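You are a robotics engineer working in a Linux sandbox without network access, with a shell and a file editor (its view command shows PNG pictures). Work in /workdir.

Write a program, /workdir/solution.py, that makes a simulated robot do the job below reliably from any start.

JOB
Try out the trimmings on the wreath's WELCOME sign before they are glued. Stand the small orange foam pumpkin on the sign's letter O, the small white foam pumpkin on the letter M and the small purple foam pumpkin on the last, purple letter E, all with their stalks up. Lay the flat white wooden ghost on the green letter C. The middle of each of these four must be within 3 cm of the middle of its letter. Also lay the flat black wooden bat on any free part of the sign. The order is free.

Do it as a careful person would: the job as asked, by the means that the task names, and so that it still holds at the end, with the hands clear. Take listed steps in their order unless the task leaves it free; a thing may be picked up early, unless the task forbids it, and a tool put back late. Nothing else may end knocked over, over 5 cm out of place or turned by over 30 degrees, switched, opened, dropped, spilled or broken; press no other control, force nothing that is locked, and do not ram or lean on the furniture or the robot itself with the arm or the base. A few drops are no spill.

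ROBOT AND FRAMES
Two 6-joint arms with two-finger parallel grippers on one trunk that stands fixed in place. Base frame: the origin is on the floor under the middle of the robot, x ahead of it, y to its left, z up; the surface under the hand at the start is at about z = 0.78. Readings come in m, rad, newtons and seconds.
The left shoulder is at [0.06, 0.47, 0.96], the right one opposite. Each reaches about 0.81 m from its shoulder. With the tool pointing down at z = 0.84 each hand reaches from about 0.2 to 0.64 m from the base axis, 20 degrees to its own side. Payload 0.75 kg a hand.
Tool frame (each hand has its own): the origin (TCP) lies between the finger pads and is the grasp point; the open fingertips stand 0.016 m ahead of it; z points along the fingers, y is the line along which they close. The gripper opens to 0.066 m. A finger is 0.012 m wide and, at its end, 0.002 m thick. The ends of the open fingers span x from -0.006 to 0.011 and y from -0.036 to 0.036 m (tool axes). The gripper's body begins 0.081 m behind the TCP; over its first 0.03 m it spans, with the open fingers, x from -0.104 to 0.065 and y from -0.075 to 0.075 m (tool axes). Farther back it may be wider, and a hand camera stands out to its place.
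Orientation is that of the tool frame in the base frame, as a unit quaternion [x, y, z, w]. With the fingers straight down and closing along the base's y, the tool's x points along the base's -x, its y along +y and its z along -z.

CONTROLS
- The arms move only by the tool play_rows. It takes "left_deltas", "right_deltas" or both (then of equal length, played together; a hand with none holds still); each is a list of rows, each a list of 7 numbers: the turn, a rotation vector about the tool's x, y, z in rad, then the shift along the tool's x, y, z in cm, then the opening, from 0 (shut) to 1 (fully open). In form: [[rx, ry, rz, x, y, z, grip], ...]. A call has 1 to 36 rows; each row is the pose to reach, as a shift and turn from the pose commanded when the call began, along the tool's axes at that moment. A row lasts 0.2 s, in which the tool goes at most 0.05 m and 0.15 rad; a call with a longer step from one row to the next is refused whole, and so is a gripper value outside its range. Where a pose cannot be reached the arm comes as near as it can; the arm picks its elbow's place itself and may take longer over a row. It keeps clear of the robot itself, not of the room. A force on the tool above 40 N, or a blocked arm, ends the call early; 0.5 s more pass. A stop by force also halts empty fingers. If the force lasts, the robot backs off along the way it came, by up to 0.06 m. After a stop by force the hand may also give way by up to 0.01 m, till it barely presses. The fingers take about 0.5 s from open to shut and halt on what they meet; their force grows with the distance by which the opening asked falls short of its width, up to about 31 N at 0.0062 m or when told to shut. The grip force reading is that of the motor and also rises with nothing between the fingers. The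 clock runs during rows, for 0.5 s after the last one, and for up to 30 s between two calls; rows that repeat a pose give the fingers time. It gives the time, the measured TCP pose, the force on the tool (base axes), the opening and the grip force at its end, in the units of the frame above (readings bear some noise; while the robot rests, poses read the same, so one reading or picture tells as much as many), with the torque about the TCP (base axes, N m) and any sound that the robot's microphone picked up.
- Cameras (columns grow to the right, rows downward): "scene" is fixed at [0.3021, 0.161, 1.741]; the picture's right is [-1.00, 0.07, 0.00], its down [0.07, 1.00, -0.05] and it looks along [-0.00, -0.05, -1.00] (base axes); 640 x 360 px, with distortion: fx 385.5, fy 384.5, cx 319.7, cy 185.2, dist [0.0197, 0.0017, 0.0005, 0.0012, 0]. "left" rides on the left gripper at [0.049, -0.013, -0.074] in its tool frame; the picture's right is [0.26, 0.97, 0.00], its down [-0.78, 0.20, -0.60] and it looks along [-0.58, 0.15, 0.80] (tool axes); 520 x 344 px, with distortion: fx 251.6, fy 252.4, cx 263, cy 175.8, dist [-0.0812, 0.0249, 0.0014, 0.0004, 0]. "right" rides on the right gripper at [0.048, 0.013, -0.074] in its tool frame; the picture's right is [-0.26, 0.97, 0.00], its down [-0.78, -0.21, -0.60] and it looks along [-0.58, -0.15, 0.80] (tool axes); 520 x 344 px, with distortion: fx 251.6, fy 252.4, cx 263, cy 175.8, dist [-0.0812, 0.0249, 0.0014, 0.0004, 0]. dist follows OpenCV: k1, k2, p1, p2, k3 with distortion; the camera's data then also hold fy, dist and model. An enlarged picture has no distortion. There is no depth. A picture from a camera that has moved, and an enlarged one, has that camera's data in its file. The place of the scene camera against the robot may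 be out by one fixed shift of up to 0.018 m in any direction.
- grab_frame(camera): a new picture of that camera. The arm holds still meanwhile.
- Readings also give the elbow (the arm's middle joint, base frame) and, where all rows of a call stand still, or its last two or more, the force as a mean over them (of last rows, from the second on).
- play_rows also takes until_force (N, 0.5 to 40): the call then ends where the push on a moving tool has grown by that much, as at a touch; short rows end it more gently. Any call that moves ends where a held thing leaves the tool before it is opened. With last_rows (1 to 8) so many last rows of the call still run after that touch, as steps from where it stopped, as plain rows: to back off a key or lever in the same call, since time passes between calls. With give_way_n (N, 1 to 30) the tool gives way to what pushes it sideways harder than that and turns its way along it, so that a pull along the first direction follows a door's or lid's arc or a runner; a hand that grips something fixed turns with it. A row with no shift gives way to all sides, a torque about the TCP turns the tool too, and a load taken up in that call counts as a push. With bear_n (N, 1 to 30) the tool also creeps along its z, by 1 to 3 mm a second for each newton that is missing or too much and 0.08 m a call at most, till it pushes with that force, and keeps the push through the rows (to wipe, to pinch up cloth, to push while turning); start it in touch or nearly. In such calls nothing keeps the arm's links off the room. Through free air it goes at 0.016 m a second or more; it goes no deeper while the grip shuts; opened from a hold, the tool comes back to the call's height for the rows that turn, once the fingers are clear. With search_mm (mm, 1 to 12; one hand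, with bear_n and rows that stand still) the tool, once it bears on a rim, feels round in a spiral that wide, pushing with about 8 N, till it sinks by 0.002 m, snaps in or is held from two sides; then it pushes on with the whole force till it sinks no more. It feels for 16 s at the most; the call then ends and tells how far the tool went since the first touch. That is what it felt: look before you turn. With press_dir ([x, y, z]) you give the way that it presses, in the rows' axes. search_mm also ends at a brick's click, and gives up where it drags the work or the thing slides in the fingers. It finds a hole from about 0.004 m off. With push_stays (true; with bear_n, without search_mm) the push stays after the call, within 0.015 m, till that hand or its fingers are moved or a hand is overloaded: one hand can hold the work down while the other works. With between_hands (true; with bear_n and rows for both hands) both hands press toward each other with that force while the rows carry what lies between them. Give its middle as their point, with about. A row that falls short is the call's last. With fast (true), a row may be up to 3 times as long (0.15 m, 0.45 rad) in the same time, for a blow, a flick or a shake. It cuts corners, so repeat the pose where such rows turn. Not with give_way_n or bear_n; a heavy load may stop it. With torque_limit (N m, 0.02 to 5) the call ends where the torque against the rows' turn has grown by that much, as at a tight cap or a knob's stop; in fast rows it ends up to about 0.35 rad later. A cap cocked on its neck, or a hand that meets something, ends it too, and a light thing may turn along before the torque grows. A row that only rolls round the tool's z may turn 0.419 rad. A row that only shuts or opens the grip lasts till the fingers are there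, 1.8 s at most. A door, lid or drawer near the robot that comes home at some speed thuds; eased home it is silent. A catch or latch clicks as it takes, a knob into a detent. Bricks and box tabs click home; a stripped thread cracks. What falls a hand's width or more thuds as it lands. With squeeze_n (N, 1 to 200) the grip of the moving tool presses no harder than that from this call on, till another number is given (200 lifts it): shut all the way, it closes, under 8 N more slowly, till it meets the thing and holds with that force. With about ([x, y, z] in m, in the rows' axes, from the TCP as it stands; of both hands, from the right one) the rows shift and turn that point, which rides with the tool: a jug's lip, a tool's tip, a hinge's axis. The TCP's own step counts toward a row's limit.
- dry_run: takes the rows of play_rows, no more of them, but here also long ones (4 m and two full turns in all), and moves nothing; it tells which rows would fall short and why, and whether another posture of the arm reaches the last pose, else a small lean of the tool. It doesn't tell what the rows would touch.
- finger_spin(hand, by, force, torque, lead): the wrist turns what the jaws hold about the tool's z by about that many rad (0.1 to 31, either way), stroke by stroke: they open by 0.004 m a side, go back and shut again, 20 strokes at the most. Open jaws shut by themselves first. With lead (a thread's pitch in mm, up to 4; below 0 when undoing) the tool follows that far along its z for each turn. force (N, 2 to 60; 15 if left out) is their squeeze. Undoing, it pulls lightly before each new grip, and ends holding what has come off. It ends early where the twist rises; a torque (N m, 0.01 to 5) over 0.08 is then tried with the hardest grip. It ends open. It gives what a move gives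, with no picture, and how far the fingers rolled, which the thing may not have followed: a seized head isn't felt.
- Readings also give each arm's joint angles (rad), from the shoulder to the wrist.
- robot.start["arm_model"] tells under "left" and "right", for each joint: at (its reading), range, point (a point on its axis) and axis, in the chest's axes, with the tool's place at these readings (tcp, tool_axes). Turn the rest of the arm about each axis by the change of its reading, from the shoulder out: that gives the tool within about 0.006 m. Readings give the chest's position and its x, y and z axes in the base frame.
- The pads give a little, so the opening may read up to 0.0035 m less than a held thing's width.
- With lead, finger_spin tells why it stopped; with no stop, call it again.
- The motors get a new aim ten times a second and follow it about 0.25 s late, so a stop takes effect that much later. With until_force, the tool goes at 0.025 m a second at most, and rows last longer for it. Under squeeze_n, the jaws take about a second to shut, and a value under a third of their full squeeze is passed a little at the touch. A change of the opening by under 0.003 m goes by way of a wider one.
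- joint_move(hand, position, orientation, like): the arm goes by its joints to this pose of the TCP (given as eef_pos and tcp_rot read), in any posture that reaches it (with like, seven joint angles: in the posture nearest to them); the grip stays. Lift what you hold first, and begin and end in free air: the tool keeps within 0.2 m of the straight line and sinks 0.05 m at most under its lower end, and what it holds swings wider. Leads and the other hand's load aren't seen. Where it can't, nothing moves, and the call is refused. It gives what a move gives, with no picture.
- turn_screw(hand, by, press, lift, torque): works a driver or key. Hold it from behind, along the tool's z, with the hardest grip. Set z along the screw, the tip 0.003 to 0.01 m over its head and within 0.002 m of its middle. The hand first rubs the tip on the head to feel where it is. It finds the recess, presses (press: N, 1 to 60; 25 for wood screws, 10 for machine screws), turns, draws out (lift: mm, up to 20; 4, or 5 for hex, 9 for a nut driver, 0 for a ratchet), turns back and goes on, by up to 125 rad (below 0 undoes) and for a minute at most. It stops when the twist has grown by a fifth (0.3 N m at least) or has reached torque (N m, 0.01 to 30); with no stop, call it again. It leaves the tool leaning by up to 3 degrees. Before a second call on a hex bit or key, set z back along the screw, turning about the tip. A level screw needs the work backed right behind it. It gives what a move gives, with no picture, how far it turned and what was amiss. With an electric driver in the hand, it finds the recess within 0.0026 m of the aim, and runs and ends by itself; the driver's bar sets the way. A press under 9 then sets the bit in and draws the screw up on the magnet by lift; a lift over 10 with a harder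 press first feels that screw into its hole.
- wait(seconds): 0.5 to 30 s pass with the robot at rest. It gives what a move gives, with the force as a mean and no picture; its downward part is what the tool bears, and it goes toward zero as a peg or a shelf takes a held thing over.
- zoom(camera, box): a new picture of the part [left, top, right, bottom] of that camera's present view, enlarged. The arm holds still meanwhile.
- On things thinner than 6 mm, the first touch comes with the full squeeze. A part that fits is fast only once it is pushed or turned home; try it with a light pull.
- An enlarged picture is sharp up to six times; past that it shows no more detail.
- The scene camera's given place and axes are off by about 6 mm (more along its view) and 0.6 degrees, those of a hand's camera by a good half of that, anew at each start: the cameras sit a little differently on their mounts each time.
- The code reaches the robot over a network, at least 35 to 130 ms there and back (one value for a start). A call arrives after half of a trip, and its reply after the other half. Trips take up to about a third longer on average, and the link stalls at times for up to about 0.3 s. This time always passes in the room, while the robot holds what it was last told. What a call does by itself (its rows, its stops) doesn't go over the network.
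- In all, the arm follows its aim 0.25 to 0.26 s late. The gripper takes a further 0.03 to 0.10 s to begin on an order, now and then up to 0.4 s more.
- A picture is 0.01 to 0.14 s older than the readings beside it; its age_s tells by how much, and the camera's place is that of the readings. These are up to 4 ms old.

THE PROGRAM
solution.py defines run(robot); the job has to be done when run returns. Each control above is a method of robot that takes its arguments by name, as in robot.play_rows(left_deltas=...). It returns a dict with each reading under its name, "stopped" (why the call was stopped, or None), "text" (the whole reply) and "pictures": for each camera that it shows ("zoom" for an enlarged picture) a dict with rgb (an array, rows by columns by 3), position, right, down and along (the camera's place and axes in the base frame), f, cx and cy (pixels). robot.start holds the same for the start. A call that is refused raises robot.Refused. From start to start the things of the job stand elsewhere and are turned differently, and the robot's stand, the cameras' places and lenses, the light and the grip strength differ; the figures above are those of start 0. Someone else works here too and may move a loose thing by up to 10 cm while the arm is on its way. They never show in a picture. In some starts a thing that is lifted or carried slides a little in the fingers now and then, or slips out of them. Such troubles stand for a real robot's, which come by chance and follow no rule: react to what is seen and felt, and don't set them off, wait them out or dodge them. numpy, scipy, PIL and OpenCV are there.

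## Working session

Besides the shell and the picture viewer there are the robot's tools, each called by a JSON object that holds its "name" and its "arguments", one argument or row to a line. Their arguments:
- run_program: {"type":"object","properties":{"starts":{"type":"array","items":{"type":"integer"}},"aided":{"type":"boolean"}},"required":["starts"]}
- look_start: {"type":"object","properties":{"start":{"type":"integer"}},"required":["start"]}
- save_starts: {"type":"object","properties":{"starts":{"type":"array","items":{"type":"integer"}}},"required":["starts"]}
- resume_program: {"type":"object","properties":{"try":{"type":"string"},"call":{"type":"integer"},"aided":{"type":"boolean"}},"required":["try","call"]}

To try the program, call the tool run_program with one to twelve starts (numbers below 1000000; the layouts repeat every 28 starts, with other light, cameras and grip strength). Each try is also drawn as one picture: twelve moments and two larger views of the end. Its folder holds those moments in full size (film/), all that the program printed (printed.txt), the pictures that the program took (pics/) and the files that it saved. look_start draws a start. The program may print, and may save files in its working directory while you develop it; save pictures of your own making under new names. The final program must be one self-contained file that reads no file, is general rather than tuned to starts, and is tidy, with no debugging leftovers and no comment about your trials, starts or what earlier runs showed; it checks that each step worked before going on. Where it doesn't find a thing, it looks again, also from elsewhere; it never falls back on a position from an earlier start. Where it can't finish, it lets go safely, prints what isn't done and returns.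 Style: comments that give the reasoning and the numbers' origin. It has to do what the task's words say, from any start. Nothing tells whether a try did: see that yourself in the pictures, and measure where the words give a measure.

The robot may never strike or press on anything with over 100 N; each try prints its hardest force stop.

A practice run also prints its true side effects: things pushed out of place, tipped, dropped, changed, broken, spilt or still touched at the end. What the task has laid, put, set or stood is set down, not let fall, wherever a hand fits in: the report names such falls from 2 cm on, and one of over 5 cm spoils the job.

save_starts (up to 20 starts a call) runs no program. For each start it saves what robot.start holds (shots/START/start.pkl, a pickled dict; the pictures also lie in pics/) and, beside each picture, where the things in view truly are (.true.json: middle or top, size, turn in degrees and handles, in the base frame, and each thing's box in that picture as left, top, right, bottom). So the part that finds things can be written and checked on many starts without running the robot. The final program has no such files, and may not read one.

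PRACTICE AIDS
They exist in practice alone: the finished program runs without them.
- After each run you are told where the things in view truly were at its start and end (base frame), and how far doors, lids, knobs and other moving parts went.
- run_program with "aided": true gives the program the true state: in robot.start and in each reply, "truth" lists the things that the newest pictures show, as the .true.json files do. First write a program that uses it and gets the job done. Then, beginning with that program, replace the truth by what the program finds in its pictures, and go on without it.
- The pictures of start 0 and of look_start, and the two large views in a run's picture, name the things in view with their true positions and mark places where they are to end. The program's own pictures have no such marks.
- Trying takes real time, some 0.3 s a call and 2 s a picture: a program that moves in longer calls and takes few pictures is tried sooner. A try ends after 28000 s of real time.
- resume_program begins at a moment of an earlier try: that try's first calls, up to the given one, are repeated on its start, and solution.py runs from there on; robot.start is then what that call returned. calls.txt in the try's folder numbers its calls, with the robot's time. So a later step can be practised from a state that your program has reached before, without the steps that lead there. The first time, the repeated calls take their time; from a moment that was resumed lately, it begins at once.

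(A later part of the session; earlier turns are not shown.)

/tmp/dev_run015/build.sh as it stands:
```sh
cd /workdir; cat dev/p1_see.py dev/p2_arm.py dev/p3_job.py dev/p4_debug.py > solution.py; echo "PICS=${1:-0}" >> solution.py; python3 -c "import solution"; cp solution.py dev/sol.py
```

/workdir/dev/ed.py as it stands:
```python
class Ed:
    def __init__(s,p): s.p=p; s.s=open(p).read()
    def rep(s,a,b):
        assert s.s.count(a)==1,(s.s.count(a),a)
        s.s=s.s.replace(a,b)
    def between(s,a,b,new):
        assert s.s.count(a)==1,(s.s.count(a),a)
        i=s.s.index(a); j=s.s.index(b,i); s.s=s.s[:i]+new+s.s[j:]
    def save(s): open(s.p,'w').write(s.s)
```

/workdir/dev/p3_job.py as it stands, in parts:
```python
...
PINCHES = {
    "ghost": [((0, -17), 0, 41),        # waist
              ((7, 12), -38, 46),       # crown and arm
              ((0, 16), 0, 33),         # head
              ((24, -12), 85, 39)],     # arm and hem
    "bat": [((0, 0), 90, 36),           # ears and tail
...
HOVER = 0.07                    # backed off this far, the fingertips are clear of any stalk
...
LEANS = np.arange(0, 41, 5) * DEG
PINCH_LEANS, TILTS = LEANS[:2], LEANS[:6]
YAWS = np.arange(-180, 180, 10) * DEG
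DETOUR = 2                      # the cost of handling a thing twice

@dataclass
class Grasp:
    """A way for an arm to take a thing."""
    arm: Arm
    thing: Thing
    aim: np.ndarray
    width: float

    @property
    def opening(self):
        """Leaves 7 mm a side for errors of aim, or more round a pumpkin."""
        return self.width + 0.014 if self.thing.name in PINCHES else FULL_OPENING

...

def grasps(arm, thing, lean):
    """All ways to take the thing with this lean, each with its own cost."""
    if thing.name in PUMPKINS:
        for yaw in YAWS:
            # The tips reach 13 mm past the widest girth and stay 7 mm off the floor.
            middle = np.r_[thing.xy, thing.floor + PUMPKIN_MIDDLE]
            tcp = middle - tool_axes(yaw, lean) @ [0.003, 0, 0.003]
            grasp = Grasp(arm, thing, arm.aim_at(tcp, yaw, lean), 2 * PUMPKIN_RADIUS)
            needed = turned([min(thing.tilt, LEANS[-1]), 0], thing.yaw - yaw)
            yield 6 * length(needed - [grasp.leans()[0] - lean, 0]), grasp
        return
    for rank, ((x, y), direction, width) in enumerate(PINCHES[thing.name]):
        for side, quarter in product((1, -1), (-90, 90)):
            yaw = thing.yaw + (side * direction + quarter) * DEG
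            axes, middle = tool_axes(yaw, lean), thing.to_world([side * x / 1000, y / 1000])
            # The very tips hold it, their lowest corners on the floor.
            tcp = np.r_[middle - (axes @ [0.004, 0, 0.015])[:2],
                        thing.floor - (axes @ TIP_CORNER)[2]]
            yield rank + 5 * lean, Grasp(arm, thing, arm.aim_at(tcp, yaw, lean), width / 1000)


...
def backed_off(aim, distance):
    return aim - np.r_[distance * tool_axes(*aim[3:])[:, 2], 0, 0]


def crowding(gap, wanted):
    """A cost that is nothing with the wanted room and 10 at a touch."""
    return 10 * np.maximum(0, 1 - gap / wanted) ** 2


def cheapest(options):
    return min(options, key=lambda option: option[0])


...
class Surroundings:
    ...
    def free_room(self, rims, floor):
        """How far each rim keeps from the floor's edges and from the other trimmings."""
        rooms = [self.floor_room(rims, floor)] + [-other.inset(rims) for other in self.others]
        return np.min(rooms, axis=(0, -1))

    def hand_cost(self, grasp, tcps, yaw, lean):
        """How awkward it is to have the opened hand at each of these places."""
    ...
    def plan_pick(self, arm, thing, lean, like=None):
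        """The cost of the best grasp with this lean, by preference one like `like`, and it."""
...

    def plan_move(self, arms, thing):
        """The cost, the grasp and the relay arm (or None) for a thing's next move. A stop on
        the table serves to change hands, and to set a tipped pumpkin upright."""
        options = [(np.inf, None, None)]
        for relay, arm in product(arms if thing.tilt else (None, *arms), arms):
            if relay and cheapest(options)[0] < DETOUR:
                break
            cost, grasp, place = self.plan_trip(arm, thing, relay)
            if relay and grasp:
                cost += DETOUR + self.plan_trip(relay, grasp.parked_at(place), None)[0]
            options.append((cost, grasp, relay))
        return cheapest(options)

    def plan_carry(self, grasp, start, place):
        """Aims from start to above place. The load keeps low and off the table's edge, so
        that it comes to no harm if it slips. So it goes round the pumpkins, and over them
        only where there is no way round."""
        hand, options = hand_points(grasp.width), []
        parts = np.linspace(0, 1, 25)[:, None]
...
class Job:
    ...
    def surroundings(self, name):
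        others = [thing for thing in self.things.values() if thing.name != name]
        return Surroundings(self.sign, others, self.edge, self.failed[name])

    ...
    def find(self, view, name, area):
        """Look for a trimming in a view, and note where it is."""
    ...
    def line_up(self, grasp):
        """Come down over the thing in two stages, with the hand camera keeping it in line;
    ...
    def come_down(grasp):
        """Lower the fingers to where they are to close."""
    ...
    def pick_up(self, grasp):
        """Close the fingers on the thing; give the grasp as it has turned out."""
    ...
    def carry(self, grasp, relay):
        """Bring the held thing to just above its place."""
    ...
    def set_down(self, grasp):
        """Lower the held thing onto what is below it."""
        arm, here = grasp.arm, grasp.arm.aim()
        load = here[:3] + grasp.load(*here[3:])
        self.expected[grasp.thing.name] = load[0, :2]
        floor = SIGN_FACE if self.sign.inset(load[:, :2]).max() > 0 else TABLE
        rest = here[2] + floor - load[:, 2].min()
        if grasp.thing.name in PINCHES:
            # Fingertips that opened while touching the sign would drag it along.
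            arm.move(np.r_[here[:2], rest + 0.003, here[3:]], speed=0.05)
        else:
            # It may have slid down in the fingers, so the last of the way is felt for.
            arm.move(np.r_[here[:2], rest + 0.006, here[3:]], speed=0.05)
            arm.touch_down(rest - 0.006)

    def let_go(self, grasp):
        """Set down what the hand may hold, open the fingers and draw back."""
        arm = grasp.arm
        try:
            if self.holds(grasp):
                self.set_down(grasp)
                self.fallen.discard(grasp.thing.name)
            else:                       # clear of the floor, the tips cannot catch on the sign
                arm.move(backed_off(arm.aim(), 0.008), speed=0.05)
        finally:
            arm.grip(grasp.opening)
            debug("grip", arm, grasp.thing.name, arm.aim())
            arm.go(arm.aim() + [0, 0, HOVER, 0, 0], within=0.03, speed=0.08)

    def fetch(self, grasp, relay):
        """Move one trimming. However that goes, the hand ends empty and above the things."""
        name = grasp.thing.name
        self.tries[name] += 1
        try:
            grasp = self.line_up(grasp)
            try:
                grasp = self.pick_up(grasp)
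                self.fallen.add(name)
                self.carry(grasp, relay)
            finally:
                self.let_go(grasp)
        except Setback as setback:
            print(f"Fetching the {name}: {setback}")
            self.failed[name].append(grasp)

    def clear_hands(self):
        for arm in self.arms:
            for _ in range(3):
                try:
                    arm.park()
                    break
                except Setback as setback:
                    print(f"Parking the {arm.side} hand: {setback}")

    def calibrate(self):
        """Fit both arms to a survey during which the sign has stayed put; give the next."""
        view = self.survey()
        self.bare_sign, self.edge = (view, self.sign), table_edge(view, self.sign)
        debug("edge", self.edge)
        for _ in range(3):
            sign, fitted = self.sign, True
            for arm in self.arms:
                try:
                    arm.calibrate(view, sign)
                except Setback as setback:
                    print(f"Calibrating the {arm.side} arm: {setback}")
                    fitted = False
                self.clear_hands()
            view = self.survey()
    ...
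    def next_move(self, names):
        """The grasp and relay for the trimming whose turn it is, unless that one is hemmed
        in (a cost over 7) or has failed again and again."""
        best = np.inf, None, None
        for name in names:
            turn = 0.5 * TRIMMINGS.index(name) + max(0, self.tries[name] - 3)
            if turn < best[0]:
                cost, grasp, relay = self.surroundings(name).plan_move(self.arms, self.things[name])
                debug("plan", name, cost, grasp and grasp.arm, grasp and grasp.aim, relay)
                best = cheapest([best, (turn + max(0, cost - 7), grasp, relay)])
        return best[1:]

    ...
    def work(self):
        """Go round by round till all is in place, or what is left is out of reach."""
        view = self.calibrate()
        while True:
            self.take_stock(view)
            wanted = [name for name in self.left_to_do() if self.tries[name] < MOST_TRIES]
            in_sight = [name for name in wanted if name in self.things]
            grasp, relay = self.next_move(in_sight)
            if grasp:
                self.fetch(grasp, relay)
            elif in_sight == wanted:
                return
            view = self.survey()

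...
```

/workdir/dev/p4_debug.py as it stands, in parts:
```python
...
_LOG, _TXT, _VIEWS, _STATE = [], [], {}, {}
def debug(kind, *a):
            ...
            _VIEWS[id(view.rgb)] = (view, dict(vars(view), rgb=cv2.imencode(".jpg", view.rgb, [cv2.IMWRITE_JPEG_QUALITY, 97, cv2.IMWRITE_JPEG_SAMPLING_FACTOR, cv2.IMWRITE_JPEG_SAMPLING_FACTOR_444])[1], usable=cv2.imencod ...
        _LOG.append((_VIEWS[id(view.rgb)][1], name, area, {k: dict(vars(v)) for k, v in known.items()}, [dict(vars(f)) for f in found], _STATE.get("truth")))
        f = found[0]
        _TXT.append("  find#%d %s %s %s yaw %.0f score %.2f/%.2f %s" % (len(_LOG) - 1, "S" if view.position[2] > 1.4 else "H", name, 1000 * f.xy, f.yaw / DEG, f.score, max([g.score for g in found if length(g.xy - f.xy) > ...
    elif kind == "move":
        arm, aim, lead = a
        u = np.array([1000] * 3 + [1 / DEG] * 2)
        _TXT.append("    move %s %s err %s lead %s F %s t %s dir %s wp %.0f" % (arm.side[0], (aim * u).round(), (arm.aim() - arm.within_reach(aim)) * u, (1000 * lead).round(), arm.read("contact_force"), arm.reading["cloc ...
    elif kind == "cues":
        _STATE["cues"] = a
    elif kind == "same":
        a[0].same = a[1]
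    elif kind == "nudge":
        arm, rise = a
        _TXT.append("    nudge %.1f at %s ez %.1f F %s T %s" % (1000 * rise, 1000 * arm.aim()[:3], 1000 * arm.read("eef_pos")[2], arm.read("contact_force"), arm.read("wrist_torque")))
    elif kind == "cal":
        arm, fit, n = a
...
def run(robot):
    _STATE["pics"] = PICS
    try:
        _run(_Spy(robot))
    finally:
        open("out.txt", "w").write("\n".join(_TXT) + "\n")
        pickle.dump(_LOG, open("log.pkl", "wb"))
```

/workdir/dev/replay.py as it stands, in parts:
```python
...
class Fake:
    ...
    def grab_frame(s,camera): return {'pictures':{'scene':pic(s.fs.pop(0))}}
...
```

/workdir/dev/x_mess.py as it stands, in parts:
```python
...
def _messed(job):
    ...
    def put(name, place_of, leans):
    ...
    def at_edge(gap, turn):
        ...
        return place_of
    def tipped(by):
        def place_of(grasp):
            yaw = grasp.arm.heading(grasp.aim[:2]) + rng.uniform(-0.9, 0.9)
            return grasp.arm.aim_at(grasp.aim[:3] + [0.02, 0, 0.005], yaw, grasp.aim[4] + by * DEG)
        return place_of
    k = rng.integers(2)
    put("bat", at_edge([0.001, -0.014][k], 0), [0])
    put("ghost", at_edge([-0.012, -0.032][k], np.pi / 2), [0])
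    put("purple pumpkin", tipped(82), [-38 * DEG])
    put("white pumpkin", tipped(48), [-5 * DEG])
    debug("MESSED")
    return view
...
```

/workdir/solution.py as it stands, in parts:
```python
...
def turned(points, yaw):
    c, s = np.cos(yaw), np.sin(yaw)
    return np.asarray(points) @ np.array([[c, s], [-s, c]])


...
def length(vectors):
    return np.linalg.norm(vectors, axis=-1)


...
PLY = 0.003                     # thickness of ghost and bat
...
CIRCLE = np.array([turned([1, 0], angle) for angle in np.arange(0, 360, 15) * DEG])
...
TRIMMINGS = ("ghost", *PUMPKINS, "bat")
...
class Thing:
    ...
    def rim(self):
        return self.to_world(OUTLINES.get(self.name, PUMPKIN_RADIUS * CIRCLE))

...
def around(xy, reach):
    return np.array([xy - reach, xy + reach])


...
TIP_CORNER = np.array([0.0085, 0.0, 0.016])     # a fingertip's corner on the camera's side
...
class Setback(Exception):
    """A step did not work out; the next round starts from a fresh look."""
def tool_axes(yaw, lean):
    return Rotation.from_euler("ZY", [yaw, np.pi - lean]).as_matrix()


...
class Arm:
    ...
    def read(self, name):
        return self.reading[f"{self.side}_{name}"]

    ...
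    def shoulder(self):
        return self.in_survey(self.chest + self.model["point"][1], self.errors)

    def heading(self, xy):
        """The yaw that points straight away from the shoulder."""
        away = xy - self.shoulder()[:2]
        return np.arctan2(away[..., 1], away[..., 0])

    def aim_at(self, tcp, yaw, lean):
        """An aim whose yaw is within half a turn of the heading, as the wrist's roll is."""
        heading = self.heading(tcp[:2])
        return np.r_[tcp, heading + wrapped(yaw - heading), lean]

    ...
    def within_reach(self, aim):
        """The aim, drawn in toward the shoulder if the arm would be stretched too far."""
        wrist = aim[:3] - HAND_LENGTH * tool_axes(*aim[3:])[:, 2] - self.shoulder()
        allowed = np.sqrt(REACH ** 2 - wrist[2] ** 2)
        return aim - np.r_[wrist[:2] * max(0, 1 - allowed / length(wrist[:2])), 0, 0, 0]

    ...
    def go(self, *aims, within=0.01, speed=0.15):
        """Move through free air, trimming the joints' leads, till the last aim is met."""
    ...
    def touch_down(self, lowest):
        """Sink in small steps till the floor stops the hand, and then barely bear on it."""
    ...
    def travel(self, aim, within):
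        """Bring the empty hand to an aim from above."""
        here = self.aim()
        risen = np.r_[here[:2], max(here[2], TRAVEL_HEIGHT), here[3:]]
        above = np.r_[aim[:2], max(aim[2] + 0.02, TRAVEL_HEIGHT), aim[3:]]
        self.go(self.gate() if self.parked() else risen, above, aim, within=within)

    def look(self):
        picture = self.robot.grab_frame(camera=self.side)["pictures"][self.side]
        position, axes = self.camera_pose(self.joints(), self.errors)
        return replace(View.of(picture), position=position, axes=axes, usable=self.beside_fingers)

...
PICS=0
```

```bash
cd /workdir && cp dev/p3_job.py dev/p3_before_slide.txt && python3 - <<'E'
import sys; sys.path.insert(0,'dev')
from ed import Ed
e=Ed('dev/p3_job.py')
e.rep('''def grasps(arm, thing, lean):
''','''@dataclass
class Slide:
    """A way for an arm to shift a flat thing by bearing on it with the fingertips."""
    arm: Arm
    thing: Thing
    aim: np.ndarray
    shift: np.ndarray
    opening: float = 0.008      # both tips fit on the bat's body


def grasps(arm, thing, lean):
''')
e.rep('''    def plan_move(self, arms, thing):
        """The cost, the grasp and the relay arm (or None) for a thing's next move. A stop on
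        the table serves to change hands, and to set a tipped pumpkin upright."""
''','''    def plan_slide(self, arm, thing):
        """The cost of the best slide toward open floor within a pinch's reach, and it."""
        # Even if the sign came along, it would stay within the 50 mm that it may be shifted.
        shifts = 0.035 * CIRCLE
        room = self.free_room(thing.rim() + shifts[:, None], thing.floor)
        # An upright hand reaches 0.55 m with ease.
        too_far = np.maximum(0, length(thing.xy + shifts - arm.shoulder()[:2]) - 0.55)
        ends = crowding(room + 0.02, 0.035) + 20 * too_far
        options = []
        for yaw, lean in product(YAWS, LEANS):
            tcp = np.r_[thing.xy, thing.floor + PLY] - tool_axes(yaw, lean) @ TIP_CORNER
            slide = Slide(arm, thing, arm.aim_at(tcp, yaw, lean), shifts[ends.argmin()])
            costs = self.hand_cost(slide, np.array([tcp, tcp + [*slide.shift, 0]]), yaw, lean)
            options.append((ends.min() + costs.max() + lean, slide))
        return cheapest(options)

    def plan_move(self, arms, thing):
        """The cost, the grasp or slide, and the relay arm (or None) for a thing's next move.
        A stop on the table serves to change hands, and to set a tipped pumpkin upright."""
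''')
e.rep('''            options.append((cost, grasp, relay))
        return cheapest(options)
''','''            options.append((cost, grasp, relay))
        # Far out, or at an edge of the sign, a pinch is likely to miss or to flick the thing.
        if thing.name in PINCHES and min(self.plan_pick(arm, thing, lean)[0] for arm, lean
                                         in product(arms, PINCH_LEANS)) > 2 * DETOUR:
            cost, slide = cheapest([self.plan_slide(arm, thing) for arm in arms])
            options.append((DETOUR + cost, slide, None))
        return cheapest(options)
''')
e.between('''    def fetch(self, grasp, relay):''','''    def clear_hands''','''    def fetch(self, grasp, relay):
        """Move one trimming. However that goes, the hand ends empty and above the things."""
        grasp = self.line_up(grasp)
        try:
            grasp = self.pick_up(grasp)
            self.fallen.add(grasp.thing.name)
            self.carry(grasp, relay)
        finally:
            self.let_go(grasp)

    def draw_along(self, slide):
        """Put the fingertips on a flat thing, and take it along on its floor."""
        arm, aim, thing = slide.arm, slide.aim, slide.thing
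        arm.travel(backed_off(aim, HOVER), within=0.005)
        seen = self.find(arm.look(), thing.name, around(thing.xy, 0.15))
        if not seen or length(seen.xy - thing.xy) > 0.015:
            raise Setback("it is no longer where it was")
        arm.opening = slide.opening
        self.come_down(slide)
        debug("truth", "down")
        # Aimed 4 mm too deep, the soft arm bears with about 5 N.
        arm.move(arm.aim() + [*slide.shift, -0.004, 0, 0], speed=0.03)
        debug("truth", "slid")
        arm.go(arm.aim() + [0, 0, HOVER, 0, 0], within=0.03, speed=0.08)
        debug("truth", "up")

    def attempt(self, move, relay):
        name = move.thing.name
        self.tries[name] += 1
        try:
            if isinstance(move, Slide):
                self.draw_along(move)
            else:
                self.fetch(move, relay)
        except Setback as setback:
            print(f"Fetching the {name}: {setback}")
            self.failed[name].append(move)

''')
e.rep('''            grasp, relay = self.next_move(in_sight)
            if grasp:
                self.fetch(grasp, relay)
''','''            move, relay = self.next_move(in_sight)
            if move:
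                self.attempt(move, relay)
''')
e.between('''        """The grasp and relay for the trimming whose''','''        return best[1:]''','''        """The move and relay for the trimming whose turn it is, unless that one is hemmed
        in (a cost over 7) or has failed again and again."""
        best = np.inf, None, None
        for name in names:
            turn = 0.5 * TRIMMINGS.index(name) + max(0, self.tries[name] - 3)
            if turn < best[0]:
                cost, move, relay = self.surroundings(name).plan_move(self.arms, self.things[name])
                debug("plan", name + " " + str(1000 * getattr(move, "shift", 0)), cost, move and move.arm, move and move.aim, relay)
                best = cheapest([best, (turn + max(0, cost - 7), move, relay)])
''')
e.rep('''            arm.touch_down(rest - 0.006)
''','''            debug("truth", "above")
            arm.touch_down(rest - 0.006)
            debug("truth", "touched")
''')
e.rep('''            debug("grip", arm, grasp.thing.name, arm.aim())
            arm.go(arm.aim() + [0, 0, HOVER, 0, 0], within=0.03, speed=0.08)
''','''            debug("grip", arm, grasp.thing.name, arm.aim())
            debug("truth", "opened")
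            arm.go(arm.aim() + [0, 0, HOVER, 0, 0], within=0.03, speed=0.08)
            debug("truth", "risen")
''')
e.save()
e=Ed('dev/p4_debug.py')
e.rep('''    elif kind == "cues":''','''    elif kind == "truth":
        if _STATE["robot"].start.get("truth"):
            t = _STATE["robot"].grab_frame(camera="scene")["truth"]
            _TXT.append("  TRUE %-8s" % a[0] + " ".join("%s %s" % (x["name"].split()[-1][:5], [int(round(1000 * c)) for c in x["centre"]]) + ("%.0f" % x["yaw"] if "sign" in x["name"] else "") for x in t if x["name"].startswith(("wooden", "foam", "welcome"))).replace(", ", ","))
    elif kind == "cues":''')
e.rep('''    _STATE["pics"] = PICS
''','''    _STATE["pics"], _STATE["robot"] = PICS, robot
''')
e.save()
s=open('dev/x_mess.py').read()
i=s.index('    def tipped'); j=s.index('    debug("MESSED")')
s=s[:i]+'''    def far(beyond):
        def place_of(grasp):
            xy = job.sign.xy + [beyond, 0.015]
            yaw = grasp.arm.heading(xy)
            for lean in LEANS[:7]:
                aim = np.r_[xy, grasp.aim[2] + 0.022, yaw, lean]
                if length(grasp.arm.within_reach(aim + np.r_[turned([0.015, 0], yaw), 0, 0, 0])[:2] - xy) > 0.0149 and length(grasp.arm.within_reach(aim) - aim) == 0: break
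            return aim
        return place_of
    k = rng.integers(2)
    put("bat", at_edge([0.001, -0.014][k], 0), [0])
    put("ghost", far(0.058), [0])
    debug("truth", "messed")
'''+s[j:]
open('dev/x_far.py','w').write(s)
E
bash dev/build.sh; cat dev/x_far.py >> solution.py; python3 -c "import solution"
```

```text
(no output)
```

{"name": "run_program", "arguments": {
  "starts": [164,138,158,141],
  "aided": true
}}

```text
start 164: the program ran to its end; ended at 814 s after 415 calls; force stops 0; side effects: none; picture: runs/029_start164/film.png
truly, at the start (base frame, m): wooden ghost middle [0.298, 0.265, 0.781], turned 85.0 degrees; welcome sign middle [0.479, 0.078, 0.783], turned 90.0 degrees; wooden bat middle [0.412, 0.472, 0.781], turned 9.0 degrees; foam pumpkin middle [0.293, -0.034, 0.804], turned 6.0 degrees; sign face top [0.479, 0.199, 0.784], turned 89.0 degrees; foam pumpkin middle [0.332, 0.034, 0.804], turned 81.0 degrees; foam pumpkin middle [0.356, -0.172, 0.804], turned -81.0 degrees
truly, at the end (base frame, m): wooden ghost middle [0.498, 0.068, 0.786], turned 48.0 degrees; welcome sign middle [0.5, 0.069, 0.783], turned 84.0 degrees; wooden bat middle [0.414, 0.257, 0.781], turned -90.0 degrees; foam pumpkin middle [0.506, 0.2, 0.809], turned -7.0 degrees; sign face top [0.513, 0.19, 0.785], turned 84.0 degrees; foam pumpkin middle [0.496, 0.135, 0.809], turned 79.0 degrees; foam pumpkin middle [0.49, 0.267, 0.809], turned -41.0 degrees; flat striped mesh piece middle [0.612, 0.7, 0.782], its own corners [[0.517, 0.827, 0.787], [0.517, 0.573, 0.79], [0.707, 0.573, 0.79], [0.707, 0.827, 0.787]], 100% lying open
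Fetching the bat: the fingers missed it
Fetching the bat: the fingers missed it
Fetching the bat: the fingers missed it
Not in place: bat

start 138: the program ran to its end; ended at 668 s after 373 calls; force stops 0; side effects: none; picture: runs/029_start138/film.png
truly, at the start (base frame, m): wooden ghost middle [0.393, 0.275, 0.781], turned -79.0 degrees; welcome sign middle [0.515, 0.247, 0.783], turned -96.0 degrees; wooden bat middle [0.388, 0.467, 0.781], turned 19.0 degrees; foam pumpkin middle [0.401, -0.076, 0.804], turned -171.0 degrees; sign face top [0.503, 0.127, 0.784], turned -96.0 degrees; foam pumpkin middle [0.328, 0.155, 0.804], turned -6.0 degrees; foam pumpkin middle [0.501, -0.167, 0.804], turned -144.0 degrees; tied mesh curl middle [0.827, 0.258, 0.824], its own corners [[0.808, 0.318, 0.803], [0.874, 0.231, 0.826], [0.859, 0.215, 0.824], [0.77, 0.272, 0.812]], 82% lying open
truly, at the end (base frame, m): wooden ghost middle [0.542, 0.255, 0.786], turned -108.0 degrees; welcome sign middle [0.538, 0.255, 0.783], turned -92.0 degrees; wooden bat middle [0.542, 0.333, 0.786], turned -32.0 degrees; foam pumpkin middle [0.541, 0.126, 0.809], turned -168.0 degrees; sign face top [0.534, 0.133, 0.784], turned -92.0 degrees; foam pumpkin middle [0.54, 0.193, 0.809], turned -47.0 degrees; foam pumpkin middle [0.544, 0.062, 0.809], turned -106.0 degrees
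mess ghost stopped in row 16 (left hand): the held thing left the tool; the commanded pose is now the measured one
Fetching the bat: the fingers missed it
All five trimmings are in place.

start 158: the program ran to its end; ended at 946 s after 443 calls; force stops 0; side effects: none; picture: runs/029_start158/film.png
truly, at the start (base frame, m): wooden ghost middle [0.319, 0.195, 0.781], turned 92.0 degrees; welcome sign middle [0.48, 0.064, 0.783], turned -87.0 degrees; wooden bat middle [0.397, 0.476, 0.781], turned -12.0 degrees; foam pumpkin middle [0.295, -0.148, 0.804], turned 18.0 degrees; sign face top [0.486, -0.057, 0.784], turned -88.0 degrees; foam pumpkin middle [0.277, 0.115, 0.804], turned -3.0 degrees; foam pumpkin middle [0.401, -0.278, 0.804], turned -160.0 degrees
truly, at the end (base frame, m): wooden ghost middle [0.509, 0.101, 0.786], turned 53.0 degrees; welcome sign middle [0.493, 0.046, 0.783], turned -86.0 degrees; wooden bat middle [0.395, 0.219, 0.783], turned -86.0 degrees; foam pumpkin middle [0.511, -0.093, 0.809], turned 49.0 degrees; sign face top [0.5, -0.075, 0.784], turned -87.0 degrees; foam pumpkin middle [0.5, -0.015, 0.809], turned 35.0 degrees; foam pumpkin middle [0.517, -0.149, 0.809], turned -156.0 degrees
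Fetching the bat: the fingers met something on the way down
Fetching the bat: the fingers met something on the way down
Fetching the bat: the fingers met something on the way down
Fetching the bat: the fingers met something on the way down
Fetching the bat: the fingers met something on the way down
Fetching the bat: the fingers met something on the way down
Fetching the bat: the fingers met something on the way down
Not in place: ghost, bat

start 141: the program ran to its end; ended at 965 s after 440 calls; force stops 0; side effects: none; picture: runs/029_start141/film.png
truly, at the start (base frame, m): wooden ghost middle [0.324, 0.228, 0.781], turned 171.0 degrees; welcome sign middle [0.534, 0.06, 0.783], turned -90.0 degrees; wooden bat middle [0.503, 0.375, 0.781], turned -48.0 degrees; foam pumpkin middle [0.368, -0.21, 0.804], turned 65.0 degrees; sign face top [0.534, -0.062, 0.784], turned -91.0 degrees; foam pumpkin middle [0.401, 0.108, 0.804], turned -99.0 degrees; foam pumpkin middle [0.462, -0.395, 0.804], turned 94.0 degrees
truly, at the end (base frame, m): wooden ghost middle [0.547, 0.104, 0.786], turned 138.0 degrees; welcome sign middle [0.543, 0.058, 0.783], turned -92.0 degrees; wooden bat middle [0.55, 0.213, 0.786], turned -37.0 degrees; foam pumpkin middle [0.546, -0.078, 0.809], turned 81.0 degrees; sign face top [0.538, -0.064, 0.784], turned -93.0 degrees; foam pumpkin middle [0.539, -0.006, 0.809], turned -83.0 degrees; foam pumpkin middle [0.555, -0.141, 0.809], turned 102.0 degrees
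Fetching the bat: the fingers missed it
Fetching the bat: stopped in row 1 (left hand): the held thing left the tool; the commanded pose is now the measured one
Not in place: ghost
```

```bash
cd /workdir && for d in runs/029_*; do echo $d; sed -n '/TRUE messed/,$p' $d/out.txt | grep "TRUE \(messed\|down\|slid\|up\)\|^plan \(ghost\|bat\)\|^!!" | sed 's/pumpk \[[^]]*\] *//g' | cut -c1-130; done; grep "TRUE \(above\|touched\|opened\|risen\)" runs/029_start138/out.txt | sed -n '/above/,$p' | sed 's/\(ghost\|bat\) \[[^]]*\] *//g' | head -20
```

```text
runs/029_start138
  TRUE messed  ghost [551,261,786] sign [515,247,783]-96 bat [458,413,785] 
plan ghost 0 cost 0.0 left [550.8 266.8 800.  -18.    0. ] relay False
plan bat [-30.3  17.5] cost 2.0 left [487.2 422.5 799.  -10.    0. ] relay False
  TRUE down    ghost [539,256,786] sign [536,258,783]-92 bat [468,420,784] 
  TRUE slid    ghost [538,256,786] sign [536,258,783]-92 bat [460,424,784] 
  TRUE up      ghost [538,256,786] sign [536,258,783]-92 bat [460,424,784] 
plan bat [-24.7  24.7] cost 2.0 left [478.5 428.8 799.   -0.    0. ] relay False
  TRUE down    ghost [539,256,786] sign [536,258,783]-92 bat [461,424,784] 
  TRUE slid    ghost [539,256,786] sign [536,258,783]-92 bat [453,431,783] 
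  TRUE up      ghost [539,256,786] sign [536,258,783]-92 bat [453,431,783] 
plan bat 0 cost 2.2 left [461.7 463.3 796.  -41.    0. ] relay False
plan bat 0 cost 0.6 left [525.4 431.1 800.  -31.    0. ] relay False
runs/029_start141
  TRUE messed  ghost [571,78,786] sign [534,60,783]-90 bat [452,233,784] 
plan ghost [-24.7  24.7] cost 3.8 left [563.5  74.8 805.1 -40.   30. ] relay False
  TRUE down    ghost [571,78,786] sign [535,60,783]-90 bat [452,233,784] 
  TRUE slid    ghost [566,83,787] sign [534,60,783]-90 bat [452,233,784] 
  TRUE up      ghost [565,83,786] sign [534,60,783]-90 bat [452,233,784] 
plan ghost [-24.7  24.7] cost 3.6 left [558.3  80.4 805.1 -40.   30. ] relay False
  TRUE down    ghost [565,83,786] sign [535,60,783]-90 bat [452,233,784] 
  TRUE slid    ghost [565,83,786] sign [535,60,783]-90 bat [452,233,784] 
  TRUE up      ghost [565,83,786] sign [535,60,783]-90 bat [452,233,784] 
plan ghost [-24.7  24.7] cost 3.6 left [558.3  80.  805.1 -40.   30. ] relay False
  TRUE down    ghost [566,83,786] sign [535,60,783]-90 bat [452,233,784] 
  TRUE slid    ghost [560,87,786] sign [534,60,783]-90 bat [452,233,784] 
  TRUE up      ghost [560,87,786] sign [534,60,783]-90 bat [452,233,784] 
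plan ghost [-24.7  24.7] cost 3.4 left [553.5  83.  805.1 -40.   25. ] relay False
  TRUE down    ghost [560,87,786] sign [535,60,783]-90 bat [452,233,784] 
  TRUE slid    ghost [554,92,789] sign [534,60,783]-90 bat [452,233,784] 
  TRUE up      ghost [554,92,786] sign [534,60,783]-90 bat [452,233,784] 
plan ghost [-24.7  24.7] cost 3.3 left [547.9  88.2 805.1 -40.   25. ] relay False
plan ghost [-24.7  24.7] cost 3.3 left [547.9  88.6 805.1 -40.   25. ] relay False
  TRUE down    ghost [554,92,786] sign [535,60,783]-90 bat [452,233,784] 
  TRUE slid    ghost [549,97,786] sign [535,60,783]-90 bat [451,233,784] 
  TRUE up      ghost [549,97,786] sign [535,60,783]-90 bat [451,233,784] 
plan ghost [-24.7  24.7] cost 3.1 left [542.7  92.6 805.1 -40.   25. ] relay False
plan ghost [-24.7  24.7] cost 3.1 left [542.7  92.6 805.1 -40.   25. ] relay False
plan ghost [-24.7  24.7] cost 3.1 left [542.7  92.6 805.1 -40.   25. ] relay False
  TRUE down    ghost [549,97,786] sign [535,60,783]-90 bat [451,233,784] 
  TRUE slid    ghost [544,102,786] sign [534,60,783]-90 bat [451,233,784] 
  TRUE up      ghost [543,102,786] sign [534,60,783]-90 bat [451,233,784] 
plan ghost [-24.7  24.7] cost 2.9 left [537.9  96.8 804.9 -40.   20. ] relay False
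plan bat [-30.3  17.5] cost 2.0 left [452.6 225.8 799.  -30.    0. ] relay False
  TRUE down    ghost [543,102,786] sign [535,60,783]-90 bat [451,233,784] 
  TRUE slid    ghost [543,102,786] sign [535,60,783]-90 bat [445,236,784] 
  TRUE up      ghost [543,102,786] sign [535,60,783]-90 bat [445,236,783] 
plan ghost [-24.7  24.7] cost 2.9 left [537.9  96.8 804.9 -40.   20. ] relay False
plan bat [-24.7  24.7] cost 2.0 left [446.2 228.6 799.  -30.    0. ] relay False
  TRUE down    ghost [543,102,786] sign [535,60,783]-90 bat [445,236,783] 
  TRUE slid    ghost [543,102,786] sign [535,60,783]-90 bat [443,238,783] 
  TRUE up      ghost [543,102,786] sign [535,60,783]-90 bat [443,238,783] 
plan ghost [-24.7  24.7] cost 2.9 left [538.3  97.2 804.9 -40.   20. ] relay False
plan bat [-17.5  30.3] cost 2.0 left [444.2 230.5 799.  -30.    0. ] relay False
  TRUE down    ghost [543,102,786] sign [535,60,783]-90 bat [443,238,783] 
  TRUE slid    ghost [543,102,786] sign [535,60,783]-90 bat [440,242,781] 
  TRUE up      ghost [543,102,786] sign [535,60,783]-90 bat [440,243,781] 
plan ghost [-24.7  24.7] cost 2.9 left [538.3  97.2 804.9 -40.   20. ] relay False
plan bat [-17.5  30.3] cost 2.0 left [441.4 233.8 799.  -30.    0. ] relay False
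  TRUE down    ghost [543,102,786] sign [535,60,783]-90 bat [440,243,781] 
  TRUE slid    ghost [543,102,786] sign [535,60,783]-90 bat [434,250,782] 
  TRUE up      ghost [543,102,786] sign [535,60,783]-90 bat [434,251,781] 
plan ghost [-24.7  24.7] cost 2.9 left [538.3  97.2 804.9 -40.   20. ] relay False
  TRUE down    ghost [543,102,786] sign [535,59,783]-90 bat [434,251,781] 
  TRUE slid    ghost [539,106,786] sign [535,60,783]-90 bat [434,251,781] 
  TRUE up      ghost [539,106,786] sign [535,60,783]-90 bat [434,251,781] 
plan ghost [-24.7  24.7] cost 2.8 left [533.9 100.8 804.9 -40.   20. ] relay False
plan bat 0 cost 2.1 left [427.2 273.7 796.  -42.5   0. ] relay False
plan ghost [-30.3  17.5] cost 2.8 left [535.9 100.8 804.9 -40.   20. ] relay False
  TRUE down    ghost [541,106,786] sign [537,59,783]-91 bat [442,235,781] 
  TRUE slid    ghost [541,106,786] sign [537,59,783]-91 bat [442,235,781] 
  TRUE up      ghost [541,106,786] sign [537,59,783]-91 bat [442,235,781] 
plan bat 0 cost 4.0 left [ 427.9  197.4  796.  -138.5    0. ] relay False
!! ['stopped in row 1 (left hand): the held thing left the tool'] t 892.6
plan bat 0 cost 2.6 left [447.1 303.6 796.  -97.    0. ] relay False
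runs/029_start158
  TRUE messed  ghost [537,84,787] sign [480,64,783]-87 bat [396,236,784] 
plan ghost [-30.3  17.5] cost 3.4 left [563.9  89.8 805.1 -40.   25. ] relay False
  TRUE down    ghost [537,84,787] sign [480,64,783]-87 
  TRUE slid    ghost [531,88,786] sign [480,64,783]-87 bat [396,236,785] 
  TRUE up      ghost [531,88,786] sign [480,64,783]-87 bat [396,236,785] 
plan ghost [-30.3  17.5] cost 3.2 left [557.5  93.8 805.1 -40.   25. ] relay False
  TRUE down    ghost [531,88,786] sign [480,64,783]-87 
  TRUE slid    ghost [525,92,786] sign [480,64,783]-87 bat [396,236,785] 
  TRUE up      ghost [525,92,786] sign [480,64,783]-87 bat [396,236,785] 
plan ghost [-24.7  24.7] cost 3.0 left [552.7  97.6 804.9 -40.   20. ] relay False
  TRUE down    ghost [525,92,786] sign [480,64,783]-87 
  TRUE slid    ghost [519,97,786] sign [480,64,783]-87 
  TRUE up      ghost [519,97,786] sign [480,64,783]-87 
plan ghost [-24.7  24.7] cost 2.8 left [547.1 102.4 804.9 -40.   20. ] relay False
  TRUE down    ghost [519,97,786] sign [480,64,783]-87 
  TRUE slid    ghost [514,103,786] sign [480,64,783]-87 
  TRUE up      ghost [514,103,786] sign [480,64,783]-87 bat [396,236,785] 
plan ghost [-24.7  24.7] cost 2.7 left [541.5 108.  804.9 -40.   20. ] relay False
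plan ghost [-24.7  24.7] cost 2.8 left [543.1 100.8 804.9 -40.   20. ] relay False
  TRUE down    ghost [515,96,786] sign [482,57,783]-87 
  TRUE slid    ghost [510,101,786] sign [481,58,783]-87 
  TRUE up      ghost [510,101,786] sign [481,58,783]-87 bat [396,230,784] 
plan ghost [-24.7  24.7] cost 2.7 left [537.9 105.6 804.9 -40.   20. ] relay False
plan ghost [-24.7  24.7] cost 2.7 left [542.7 104.8 804.9 -40.   20. ] relay False
plan ghost [-24.7  24.7] cost 2.7 left [543.5 106.  804.9 -40.   20. ] relay False
  TRUE down    ghost [516,101,786] sign [488,57,783]-86 bat [397,228,784] 
  TRUE slid    ghost [510,106,786] sign [487,58,783]-86 bat [396,229,784] 
  TRUE up      ghost [510,106,786] sign [487,58,783]-86 bat [396,229,784] 
plan ghost [-24.7  24.7] cost 2.5 left [539.1 109.8 804.7 -40.   15. ] relay False
plan bat [-30.3  17.5] cost 2.0 left [425.7 233.3 799.  -40.    0. ] relay False
plan ghost [-24.7  24.7] cost 2.5 left [539.1 109.8 804.7 -40.   15. ] relay False
plan bat [-30.3  17.5] cost 2.0 left [426.5 232.5 799.  -40.    0. ] relay False
plan ghost [-24.7  24.7] cost 2.7 left [540.7 108.4 804.9 -40.   20. ] relay False
plan bat [-30.3  17.5] cost 2.0 left [428.9 229.7 799.  -40.    0. ] relay False
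plan ghost [-24.7  24.7] cost 2.7 left [539.9 106.8 804.9 -40.   20. ] relay False
plan bat [-30.3  17.5] cost 2.0 left [428.1 227.7 799.  -40.    0. ] relay False
plan ghost [-24.7  24.7] cost 2.7 left [540.7 106.  804.9 -40.   20. ] relay False
  TRUE down    ghost [513,102,786] sign [490,54,783]-86 bat [399,223,784] 
  TRUE slid    ghost [509,105,786] sign [490,54,783]-86 bat [399,223,784] 
  TRUE up      ghost [509,105,786] sign [490,54,783]-86 bat [399,223,784] 
plan ghost [-24.7  24.7] cost 2.5 left [538.3 108.6 804.7 -40.   15. ] relay False
plan bat [-30.3  17.5] cost 2.0 left [428.5 227.3 799.  -40.    0. ] relay False
plan ghost [-24.7  24.7] cost 2.6 left [540.3 107.  804.7 -40.   15. ] relay False
  TRUE down    ghost [511,103,786] sign [492,52,783]-86 bat [401,222,784] 
  TRUE slid    ghost [507,107,786] sign [491,52,783]-86 bat [401,222,784] 
  TRUE up      ghost [507,107,786] sign [491,52,783]-86 bat [401,222,784] 
plan bat [-30.3  17.5] cost 2.0 left [430.5 225.7 799.  -40.    0. ] relay False
plan bat [-30.3  17.5] cost 2.0 left [433.3 222.1 799.  -40.    0. ] relay False
plan bat [-30.3  17.5] cost 2.0 left [433.3 220.5 799.  -40.    0. ] relay False
  TRUE down    ghost [509,101,786] sign [493,46,783]-86 bat [403,215,784] 
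  TRUE slid    ghost [509,101,786] sign [493,46,783]-86 bat [395,219,783] 
  TRUE up      ghost [509,101,786] sign [493,46,783]-86 bat [395,219,783] 
runs/029_start164
  TRUE messed  ghost [521,103,786] sign [479,78,783]90 bat [400,248,784] 
plan ghost 0 cost 3.2 left [497.5 107.4 800.7 -38.    5. ] relay False
plan bat [-30.3  17.5] cost 2.0 left [391.9 239.5 799.  -50.    0. ] relay False
  TRUE down    ghost [478,73,786] sign [477,75,783]90 bat [396,245,784] 
  TRUE slid    ghost [478,73,786] sign [476,75,783]91 bat [388,250,783] 
  TRUE up      ghost [478,73,786] sign [476,75,783]91 bat [388,250,783] 
plan bat [-24.7  24.7] cost 2.0 left [382.6 243.  799.  -30.    0. ] relay False
  TRUE down    ghost [478,72,786] sign [477,74,783]91 bat [388,249,784] 
  TRUE slid    ghost [478,72,786] sign [477,74,783]91 bat [382,254,783] 
  TRUE up      ghost [478,72,786] sign [477,75,783]91 bat [382,254,783] 
plan bat [-17.5  30.3] cost 2.0 left [377.  246.9 799.  -30.    0. ] relay False
  TRUE down    ghost [478,72,786] sign [476,74,783]91 bat [382,254,783] 
  TRUE slid    ghost [478,72,786] sign [476,74,783]91 bat [377,261,782] 
  TRUE up      ghost [478,72,786] sign [476,74,783]91 bat [377,261,781] 
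plan bat 0 cost 6.2 left [ 357.5  225.4  796.  -138.5    0. ] relay right
plan bat 0 cost 3.5 left [387.6 301.  796.  -53.5   0. ] relay False
plan bat 0 cost 4.1 left [389.8 276.1 796.  -39.5   0. ] relay False
plan bat [-9.1 33.8] cost 2.0 left [413.4 227.8 799.  -30.    0. ] relay False
  TRUE down    ghost [498,68,786] sign [500,69,783]84 bat [419,236,781] 
  TRUE slid    ghost [498,68,786] sign [500,69,783]84 bat [417,242,782] 
  TRUE up      ghost [498,68,786] sign [500,69,783]84 bat [417,242,781] 
plan bat [-9.1 33.8] cost 2.0 left [412.2 234.1 799.  -30.    0. ] relay False
  TRUE down    ghost [498,68,786] sign [500,69,783]84 bat [417,242,781] 
  TRUE slid    ghost [498,68,786] sign [500,69,783]84 bat [414,256,781] 
  TRUE up      ghost [498,68,786] sign [500,69,783]84 bat [414,257,781] 
  TRUE above   sign [515,248,783]-96 pumpk [401,-76,804] pumpk [328,155,804] pumpk [349,1,808]
  TRUE touched sign [515,248,783]-96 pumpk [401,-76,804] pumpk [328,155,804] pumpk [348,0,804]
  TRUE opened  sign [515,248,783]-96 pumpk [401,-76,804] pumpk [328,155,804] pumpk [347,0,804]
  TRUE risen   sign [515,248,783]-96 pumpk [401,-76,804] pumpk [328,155,804] pumpk [347,0,804]
  TRUE above   sign [515,248,783]-96 pumpk [401,-76,804] pumpk [507,59,814]
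  TRUE touched sign [515,248,784]-96 pumpk [401,-76,804] pumpk [507,60,808]
  TRUE opened  sign [518,253,783]-95 pumpk [401,-76,804] pumpk [510,64,808]
  TRUE risen   sign [517,253,783]-95 pumpk [401,-76,804] pumpk [328,155,804] pumpk [510,64,808]
  TRUE above   sign [517,253,783]-95 pumpk [518,137,818] pumpk [328,155,804] pumpk [510,64,808]
  TRUE touched sign [517,253,783]-95 pumpk [518,137,809] pumpk [328,155,804] pumpk [510,64,808]
  TRUE opened  sign [525,255,783]-94 pumpk [526,139,808] pumpk [328,155,804] pumpk [519,65,808]
  TRUE risen   sign [525,255,783]-94 pumpk [524,139,808] pumpk [328,155,804] pumpk [519,65,808]
  TRUE above   sign [525,254,783]-94 pumpk [525,138,808] pumpk [526,60,815]
  TRUE touched sign [525,254,783]-94 pumpk [524,139,808] pumpk [527,60,809]
  TRUE opened  sign [528,259,783]-93 pumpk [527,141,808] pumpk [531,64,809]
  TRUE risen   sign [528,259,783]-93 pumpk [527,141,808] pumpk [531,64,809]
  TRUE above   sign [528,259,783]-93 pumpk [527,141,808] pumpk [531,194,813] pumpk [531,64,809]
  TRUE touched sign [529,259,783]-93 pumpk [527,141,808] pumpk [531,194,810] pumpk [531,64,809]
  TRUE opened  sign [536,258,783]-92 pumpk [535,141,809] pumpk [537,194,809] pumpk [540,64,809]
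  TRUE risen   sign [536,258,783]-92 pumpk [535,141,809] pumpk [537,194,809] pumpk [540,64,809]
```

```bash
cd /workdir && cp dev/final_v2.py solution.py; grep -B6 -A3 -m1 "TRUE down" runs/029_start141/out.txt | cut -c1-175;  grep -B6 -A3 -m1 "TRUE down" runs/029_start164/out.txt | cut -c1-175; grep -A9 -m1 "plan bat" runs/029_start158/out.txt | cut -c1-175; echo; grep -B5 -A3 "TRUE touched" runs/029_start138/out.txt | sed -n '21,30p;41,50p' | cut -c1-175
```

```text
  find#23 H ghost [564.8  73.6] yaw 142 score 0.95/0.39 up 1 tilt 0 same -0.04
    move l [559.  79. 815. -40.  30.] err [2.  0.5 1.  0.2 0.1] lead [ 2. -9. -6.  4. -8. -0.] F [-9.1, 8.7, 3.9] t 186.5 dir [1 1 0 0 0 1] wp 38
    move l [563.  75. 807. -40.  30.] err [ 0.2  0.4  1.1 -0.1  0.3] lead [  2.  -3. -18.  -3.   3.   6.] F [-10.6, 7.6, 4.1] t 188.3 dir [1 1 0 1 0 0] wp 37
    nudge -3.0 at [563.   75.8 805.2] ez 802.7 F [-9.6, 7.5, 5.3] T [0.26, 0.24, -0.02]
    nudge -3.0 at [564.6  74.6 805.1] ez 802.9 F [-17.5, 14.5, 5.5] T [-0.26, -0.22, 0.0]
    nudge 7.9 at [563.6  75.2 805.6] ez 802.7 F [-11.1, 9.2, 0.7] T [-0.28, -0.27, -0.01]
  TRUE down    ghost [571,78,786] sign [535,60,783]-90 bat [452,233,784] pumpk [368,-210,804] pumpk [401,108,804] pumpk [462,-395,804]
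    move l [539. 100. 802. -40.  30.] err [ 1.3 -2.2  3.8  0.2  0.4] lead [ -4. -45.   8.   3.  -8.  -7.] F [17.0, -14.1, -5.2] t 194.0 dir [0 0 1 1 0 0] wp 31
  TRUE slid    ghost [566,83,787] sign [534,60,783]-90 bat [452,233,784] pumpk [368,-210,804] pumpk [401,108,804] pumpk [462,-395,804]
    move l [540.  98. 875. -40.  30.] err [-0.7 -0.2 -3.3 -0.2 -0.3] lead [ -0. -53.  -8.  -9.  -1.  11.] F [0.0, -1.6, -8.8] t 196.5 dir [0 0 0 0 1 1] wp 40
    move l [392. 239. 869. -50.   0.] err [ 0.7 -0.4  1.  -0.2  0.5] lead [-0. -4.  1.  2.  2. -4.] F [3.8, -3.0, 6.5] t 448.1 dir [1 1 1 0 0 0] wp 55
  find#68 H bat [387.6 245.2] yaw -90 score 0.91/0.49 up 1 tilt 0 same 0.00
    move l [392. 239. 811. -50.   0.] err [-1.   0.9 -0.8  0.4 -0.2] lead [-2. -6. -1. -1. -2. -2.] F [4.0, -2.5, 5.1] t 450.7 dir [0 1 1 0 0 1] wp 47
    move l [392. 239. 801. -50.   0.] err [ 0.6  1.5  1.6 -0.2  0.1] lead [ 1.  0. -3.  2. -1.  2.] F [-3.6, 4.6, 6.4] t 452.6 dir [0 1 1 0 0 0] wp 45
    nudge -2.2 at [393.4 241.3 802.6] ez 801.7 F [-1.8, 1.0, 12.9] T [0.53, 0.41, -0.03]
    nudge 5.9 at [393.4 241.3 802.6] ez 801.8 F [2.5, -1.3, 4.7] T [-0.11, -0.35, -0.07]
  TRUE down    ghost [478,73,786] sign [477,75,783]90 bat [396,245,784] pumpk [467,205,808] pumpk [476,139,808] pumpk [464,270,808]
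    move l [363. 259. 799. -50.   0.] err [ 3.  -2.2  2.9 -0.1  0.5] lead [  0. -29.   9.   2.  -3.   0.] F [13.7, -8.6, -0.5] t 457.3 dir [1 0 1 1 0 1] wp 41
  TRUE slid    ghost [478,73,786] sign [476,75,783]91 bat [388,250,783] pumpk [467,206,808] pumpk [476,139,808] pumpk [463,270,808]
    move l [366. 257. 871. -50.   1.] err [ 0.6 -1.5  0.2 -0.4  0.1] lead [ -1. -35. -15.   0.   8.   2.] F [-0.2, -0.8, -10.3] t 459.8 dir [1 0 0 1 1 0] wp 53
plan bat [-30.3  17.5] cost 2.0 left [425.7 233.3 799.  -40.    0. ] relay False
    move l [426. 233. 869. -40.   0.] err [-2.5 -1.   1.1  0.1  0.1] lead [-1.  1. -5. -2. -2. -4.] F [1.4, -0.5, 5.4] t 591.5 dir [1 1 1 1 0 0] wp 60
  find#93 H bat [420. 238.] yaw -86 score 0.87/0.47 up 1 tilt 0 same 0.00
    move l [426. 233. 811. -40.   0.] err [ 0.1 -1.4  0.4 -0.4  0.1] lead [-1. -3.  1. -1. -3.  0.] F [2.8, -1.9, 5.9] t 594.1 dir [0 1 1 0 0 0] wp 51
    move l [426. 233. 801. -40.   0.] err [ 1.7 -1.1  6.4  0.1  0.4] lead [ -0.  10.   4.   2. -12.  -3.] F [-1.7, 2.0, 16.8] t 596.5 dir [0 1 1 0 0 1] wp 50
    nudge -2.6 at [427.9 231.9 807.4] ez 801.8 F [-1.1, -0.4, 21.0] T [0.41, 0.44, 0.05]
    nudge 10.2 at [427.4 232.2 807.4] ez 802.1 F [-3.2, 1.2, 4.0] T [-0.25, -0.37, 0.01]
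    move l [427. 232. 930. -40.   0.] err [ 2.5 -0.  -3.9 -0.3 -0.3] lead [  4. -47.  -8.  -1.   1.   8.] F [0.5, 0.6, -9.5] t 601.0 dir [0 0 0 1 1 0] wp 69
    move l [ 220.  700. 1000.   45.    0.] err [ 2.3 -2.6  0.8  0.1  0.2] lead [-11.   5. -14.   1.   2. -13.] F [-6.0, -10.8, -5.8] t 606.1 dir [0 1 0 1 1 0] wp 76
  find#94 S sign [518.2  61.4] yaw -85 score 0.44/0.00 up 1 tilt 0 same 0.00

    nudge -3.0 at [531.5 119.1 815.2] ez 817.0 F [3.3, -1.8, 6.0] T [0.15, 0.26, -0.23]
    nudge -3.0 at [530.9 119.3 811.1] ez 813.9 F [2.7, -1.8, 5.5] T [0.12, 0.3, -0.22]
    nudge -3.0 at [530.8 119.4 808. ] ez 810.6 F [-3.1, 0.8, 4.2] T [0.04, 0.11, -0.07]
    nudge -3.0 at [530.9 119.  808.2] ez 810.5 F [-0.8, 0.5, 7.8] T [0.19, 0.23, -0.21]
    nudge 8.0 at [531.  119.3 808.1] ez 810.5 F [3.9, -2.8, -0.3] T [-0.07, -0.46, 0.18]
  TRUE touched ghost [521,251,786] sign [517,253,783]-95 bat [457,417,785] pumpk [518,137,809] pumpk [328,155,804] pumpk [510,64,808]
  grip white pumpkin w 65.8 f 0.0 off [0. 0. 0.] F [4.5, -4.6, 2.1] t 346.8
  TRUE opened  ghost [528,253,786] sign [525,255,783]-94 bat [461,418,785] pumpk [526,139,808] pumpk [328,155,804] pumpk [519,65,808]
    move l [529. 119. 878. -80.  30.] err [1.3 0.4 0.2 0.  0. ] lead [ -0. -52. -11.   0.   1.   0.] F [0.0, 0.3, -9.9] t 349.3 dir [0 0 0 0 1 1] wp 50
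--
    move l [543. 190. 811. -90.  -0.] err [-1.4  0.8 -1.9 -0.  -0.3] lead [-2. -6. -0.  1. -9. -2.] F [-2.8, 1.1, 4.4] t 439.6 dir [0 1 1 0 0 0] wp 68
  TRUE above   ghost [532,257,786] sign [528,259,783]-93 bat [464,421,785] pumpk [527,141,808] pumpk [531,194,813] pumpk [531,64,809]
    nudge -3.0 at [542.6 190.3 806.1] ez 802.9 F [-2.8, 0.6, 5.6] T [0.18, 0.24, -0.01]
    nudge -3.0 at [543.4 189.8 805. ] ez 802.7 F [6.9, -4.0, 9.1] T [0.22, 0.18, 0.06]
    nudge 8.0 at [543.3 189.9 806.1] ez 802.9 F [-3.2, 0.6, 2.3] T [-0.12, -0.51, 0.04]
  TRUE touched ghost [532,257,786] sign [529,259,783]-93 bat [464,421,785] pumpk [527,141,808] pumpk [531,194,810] pumpk [531,64,809]
  grip orange pumpkin w 65.8 f 0.0 off [0. 0. 0.] F [-7.1, 2.7, 3.9] t 444.2
  TRUE opened  ghost [539,256,786] sign [536,258,783]-92 bat [468,420,785] pumpk [535,141,809] pumpk [537,194,809] pumpk [540,64,809]
    move l [542. 191. 876. -90.  -0.] err [-0.1  1.2 -2.2  0.4 -0.2] lead [  0. -48. -20.   1.   5.  -3.] F [-2.6, 1.5, -9.0] t 446.7 dir [0 0 0 0 1 1] wp 77
--
```

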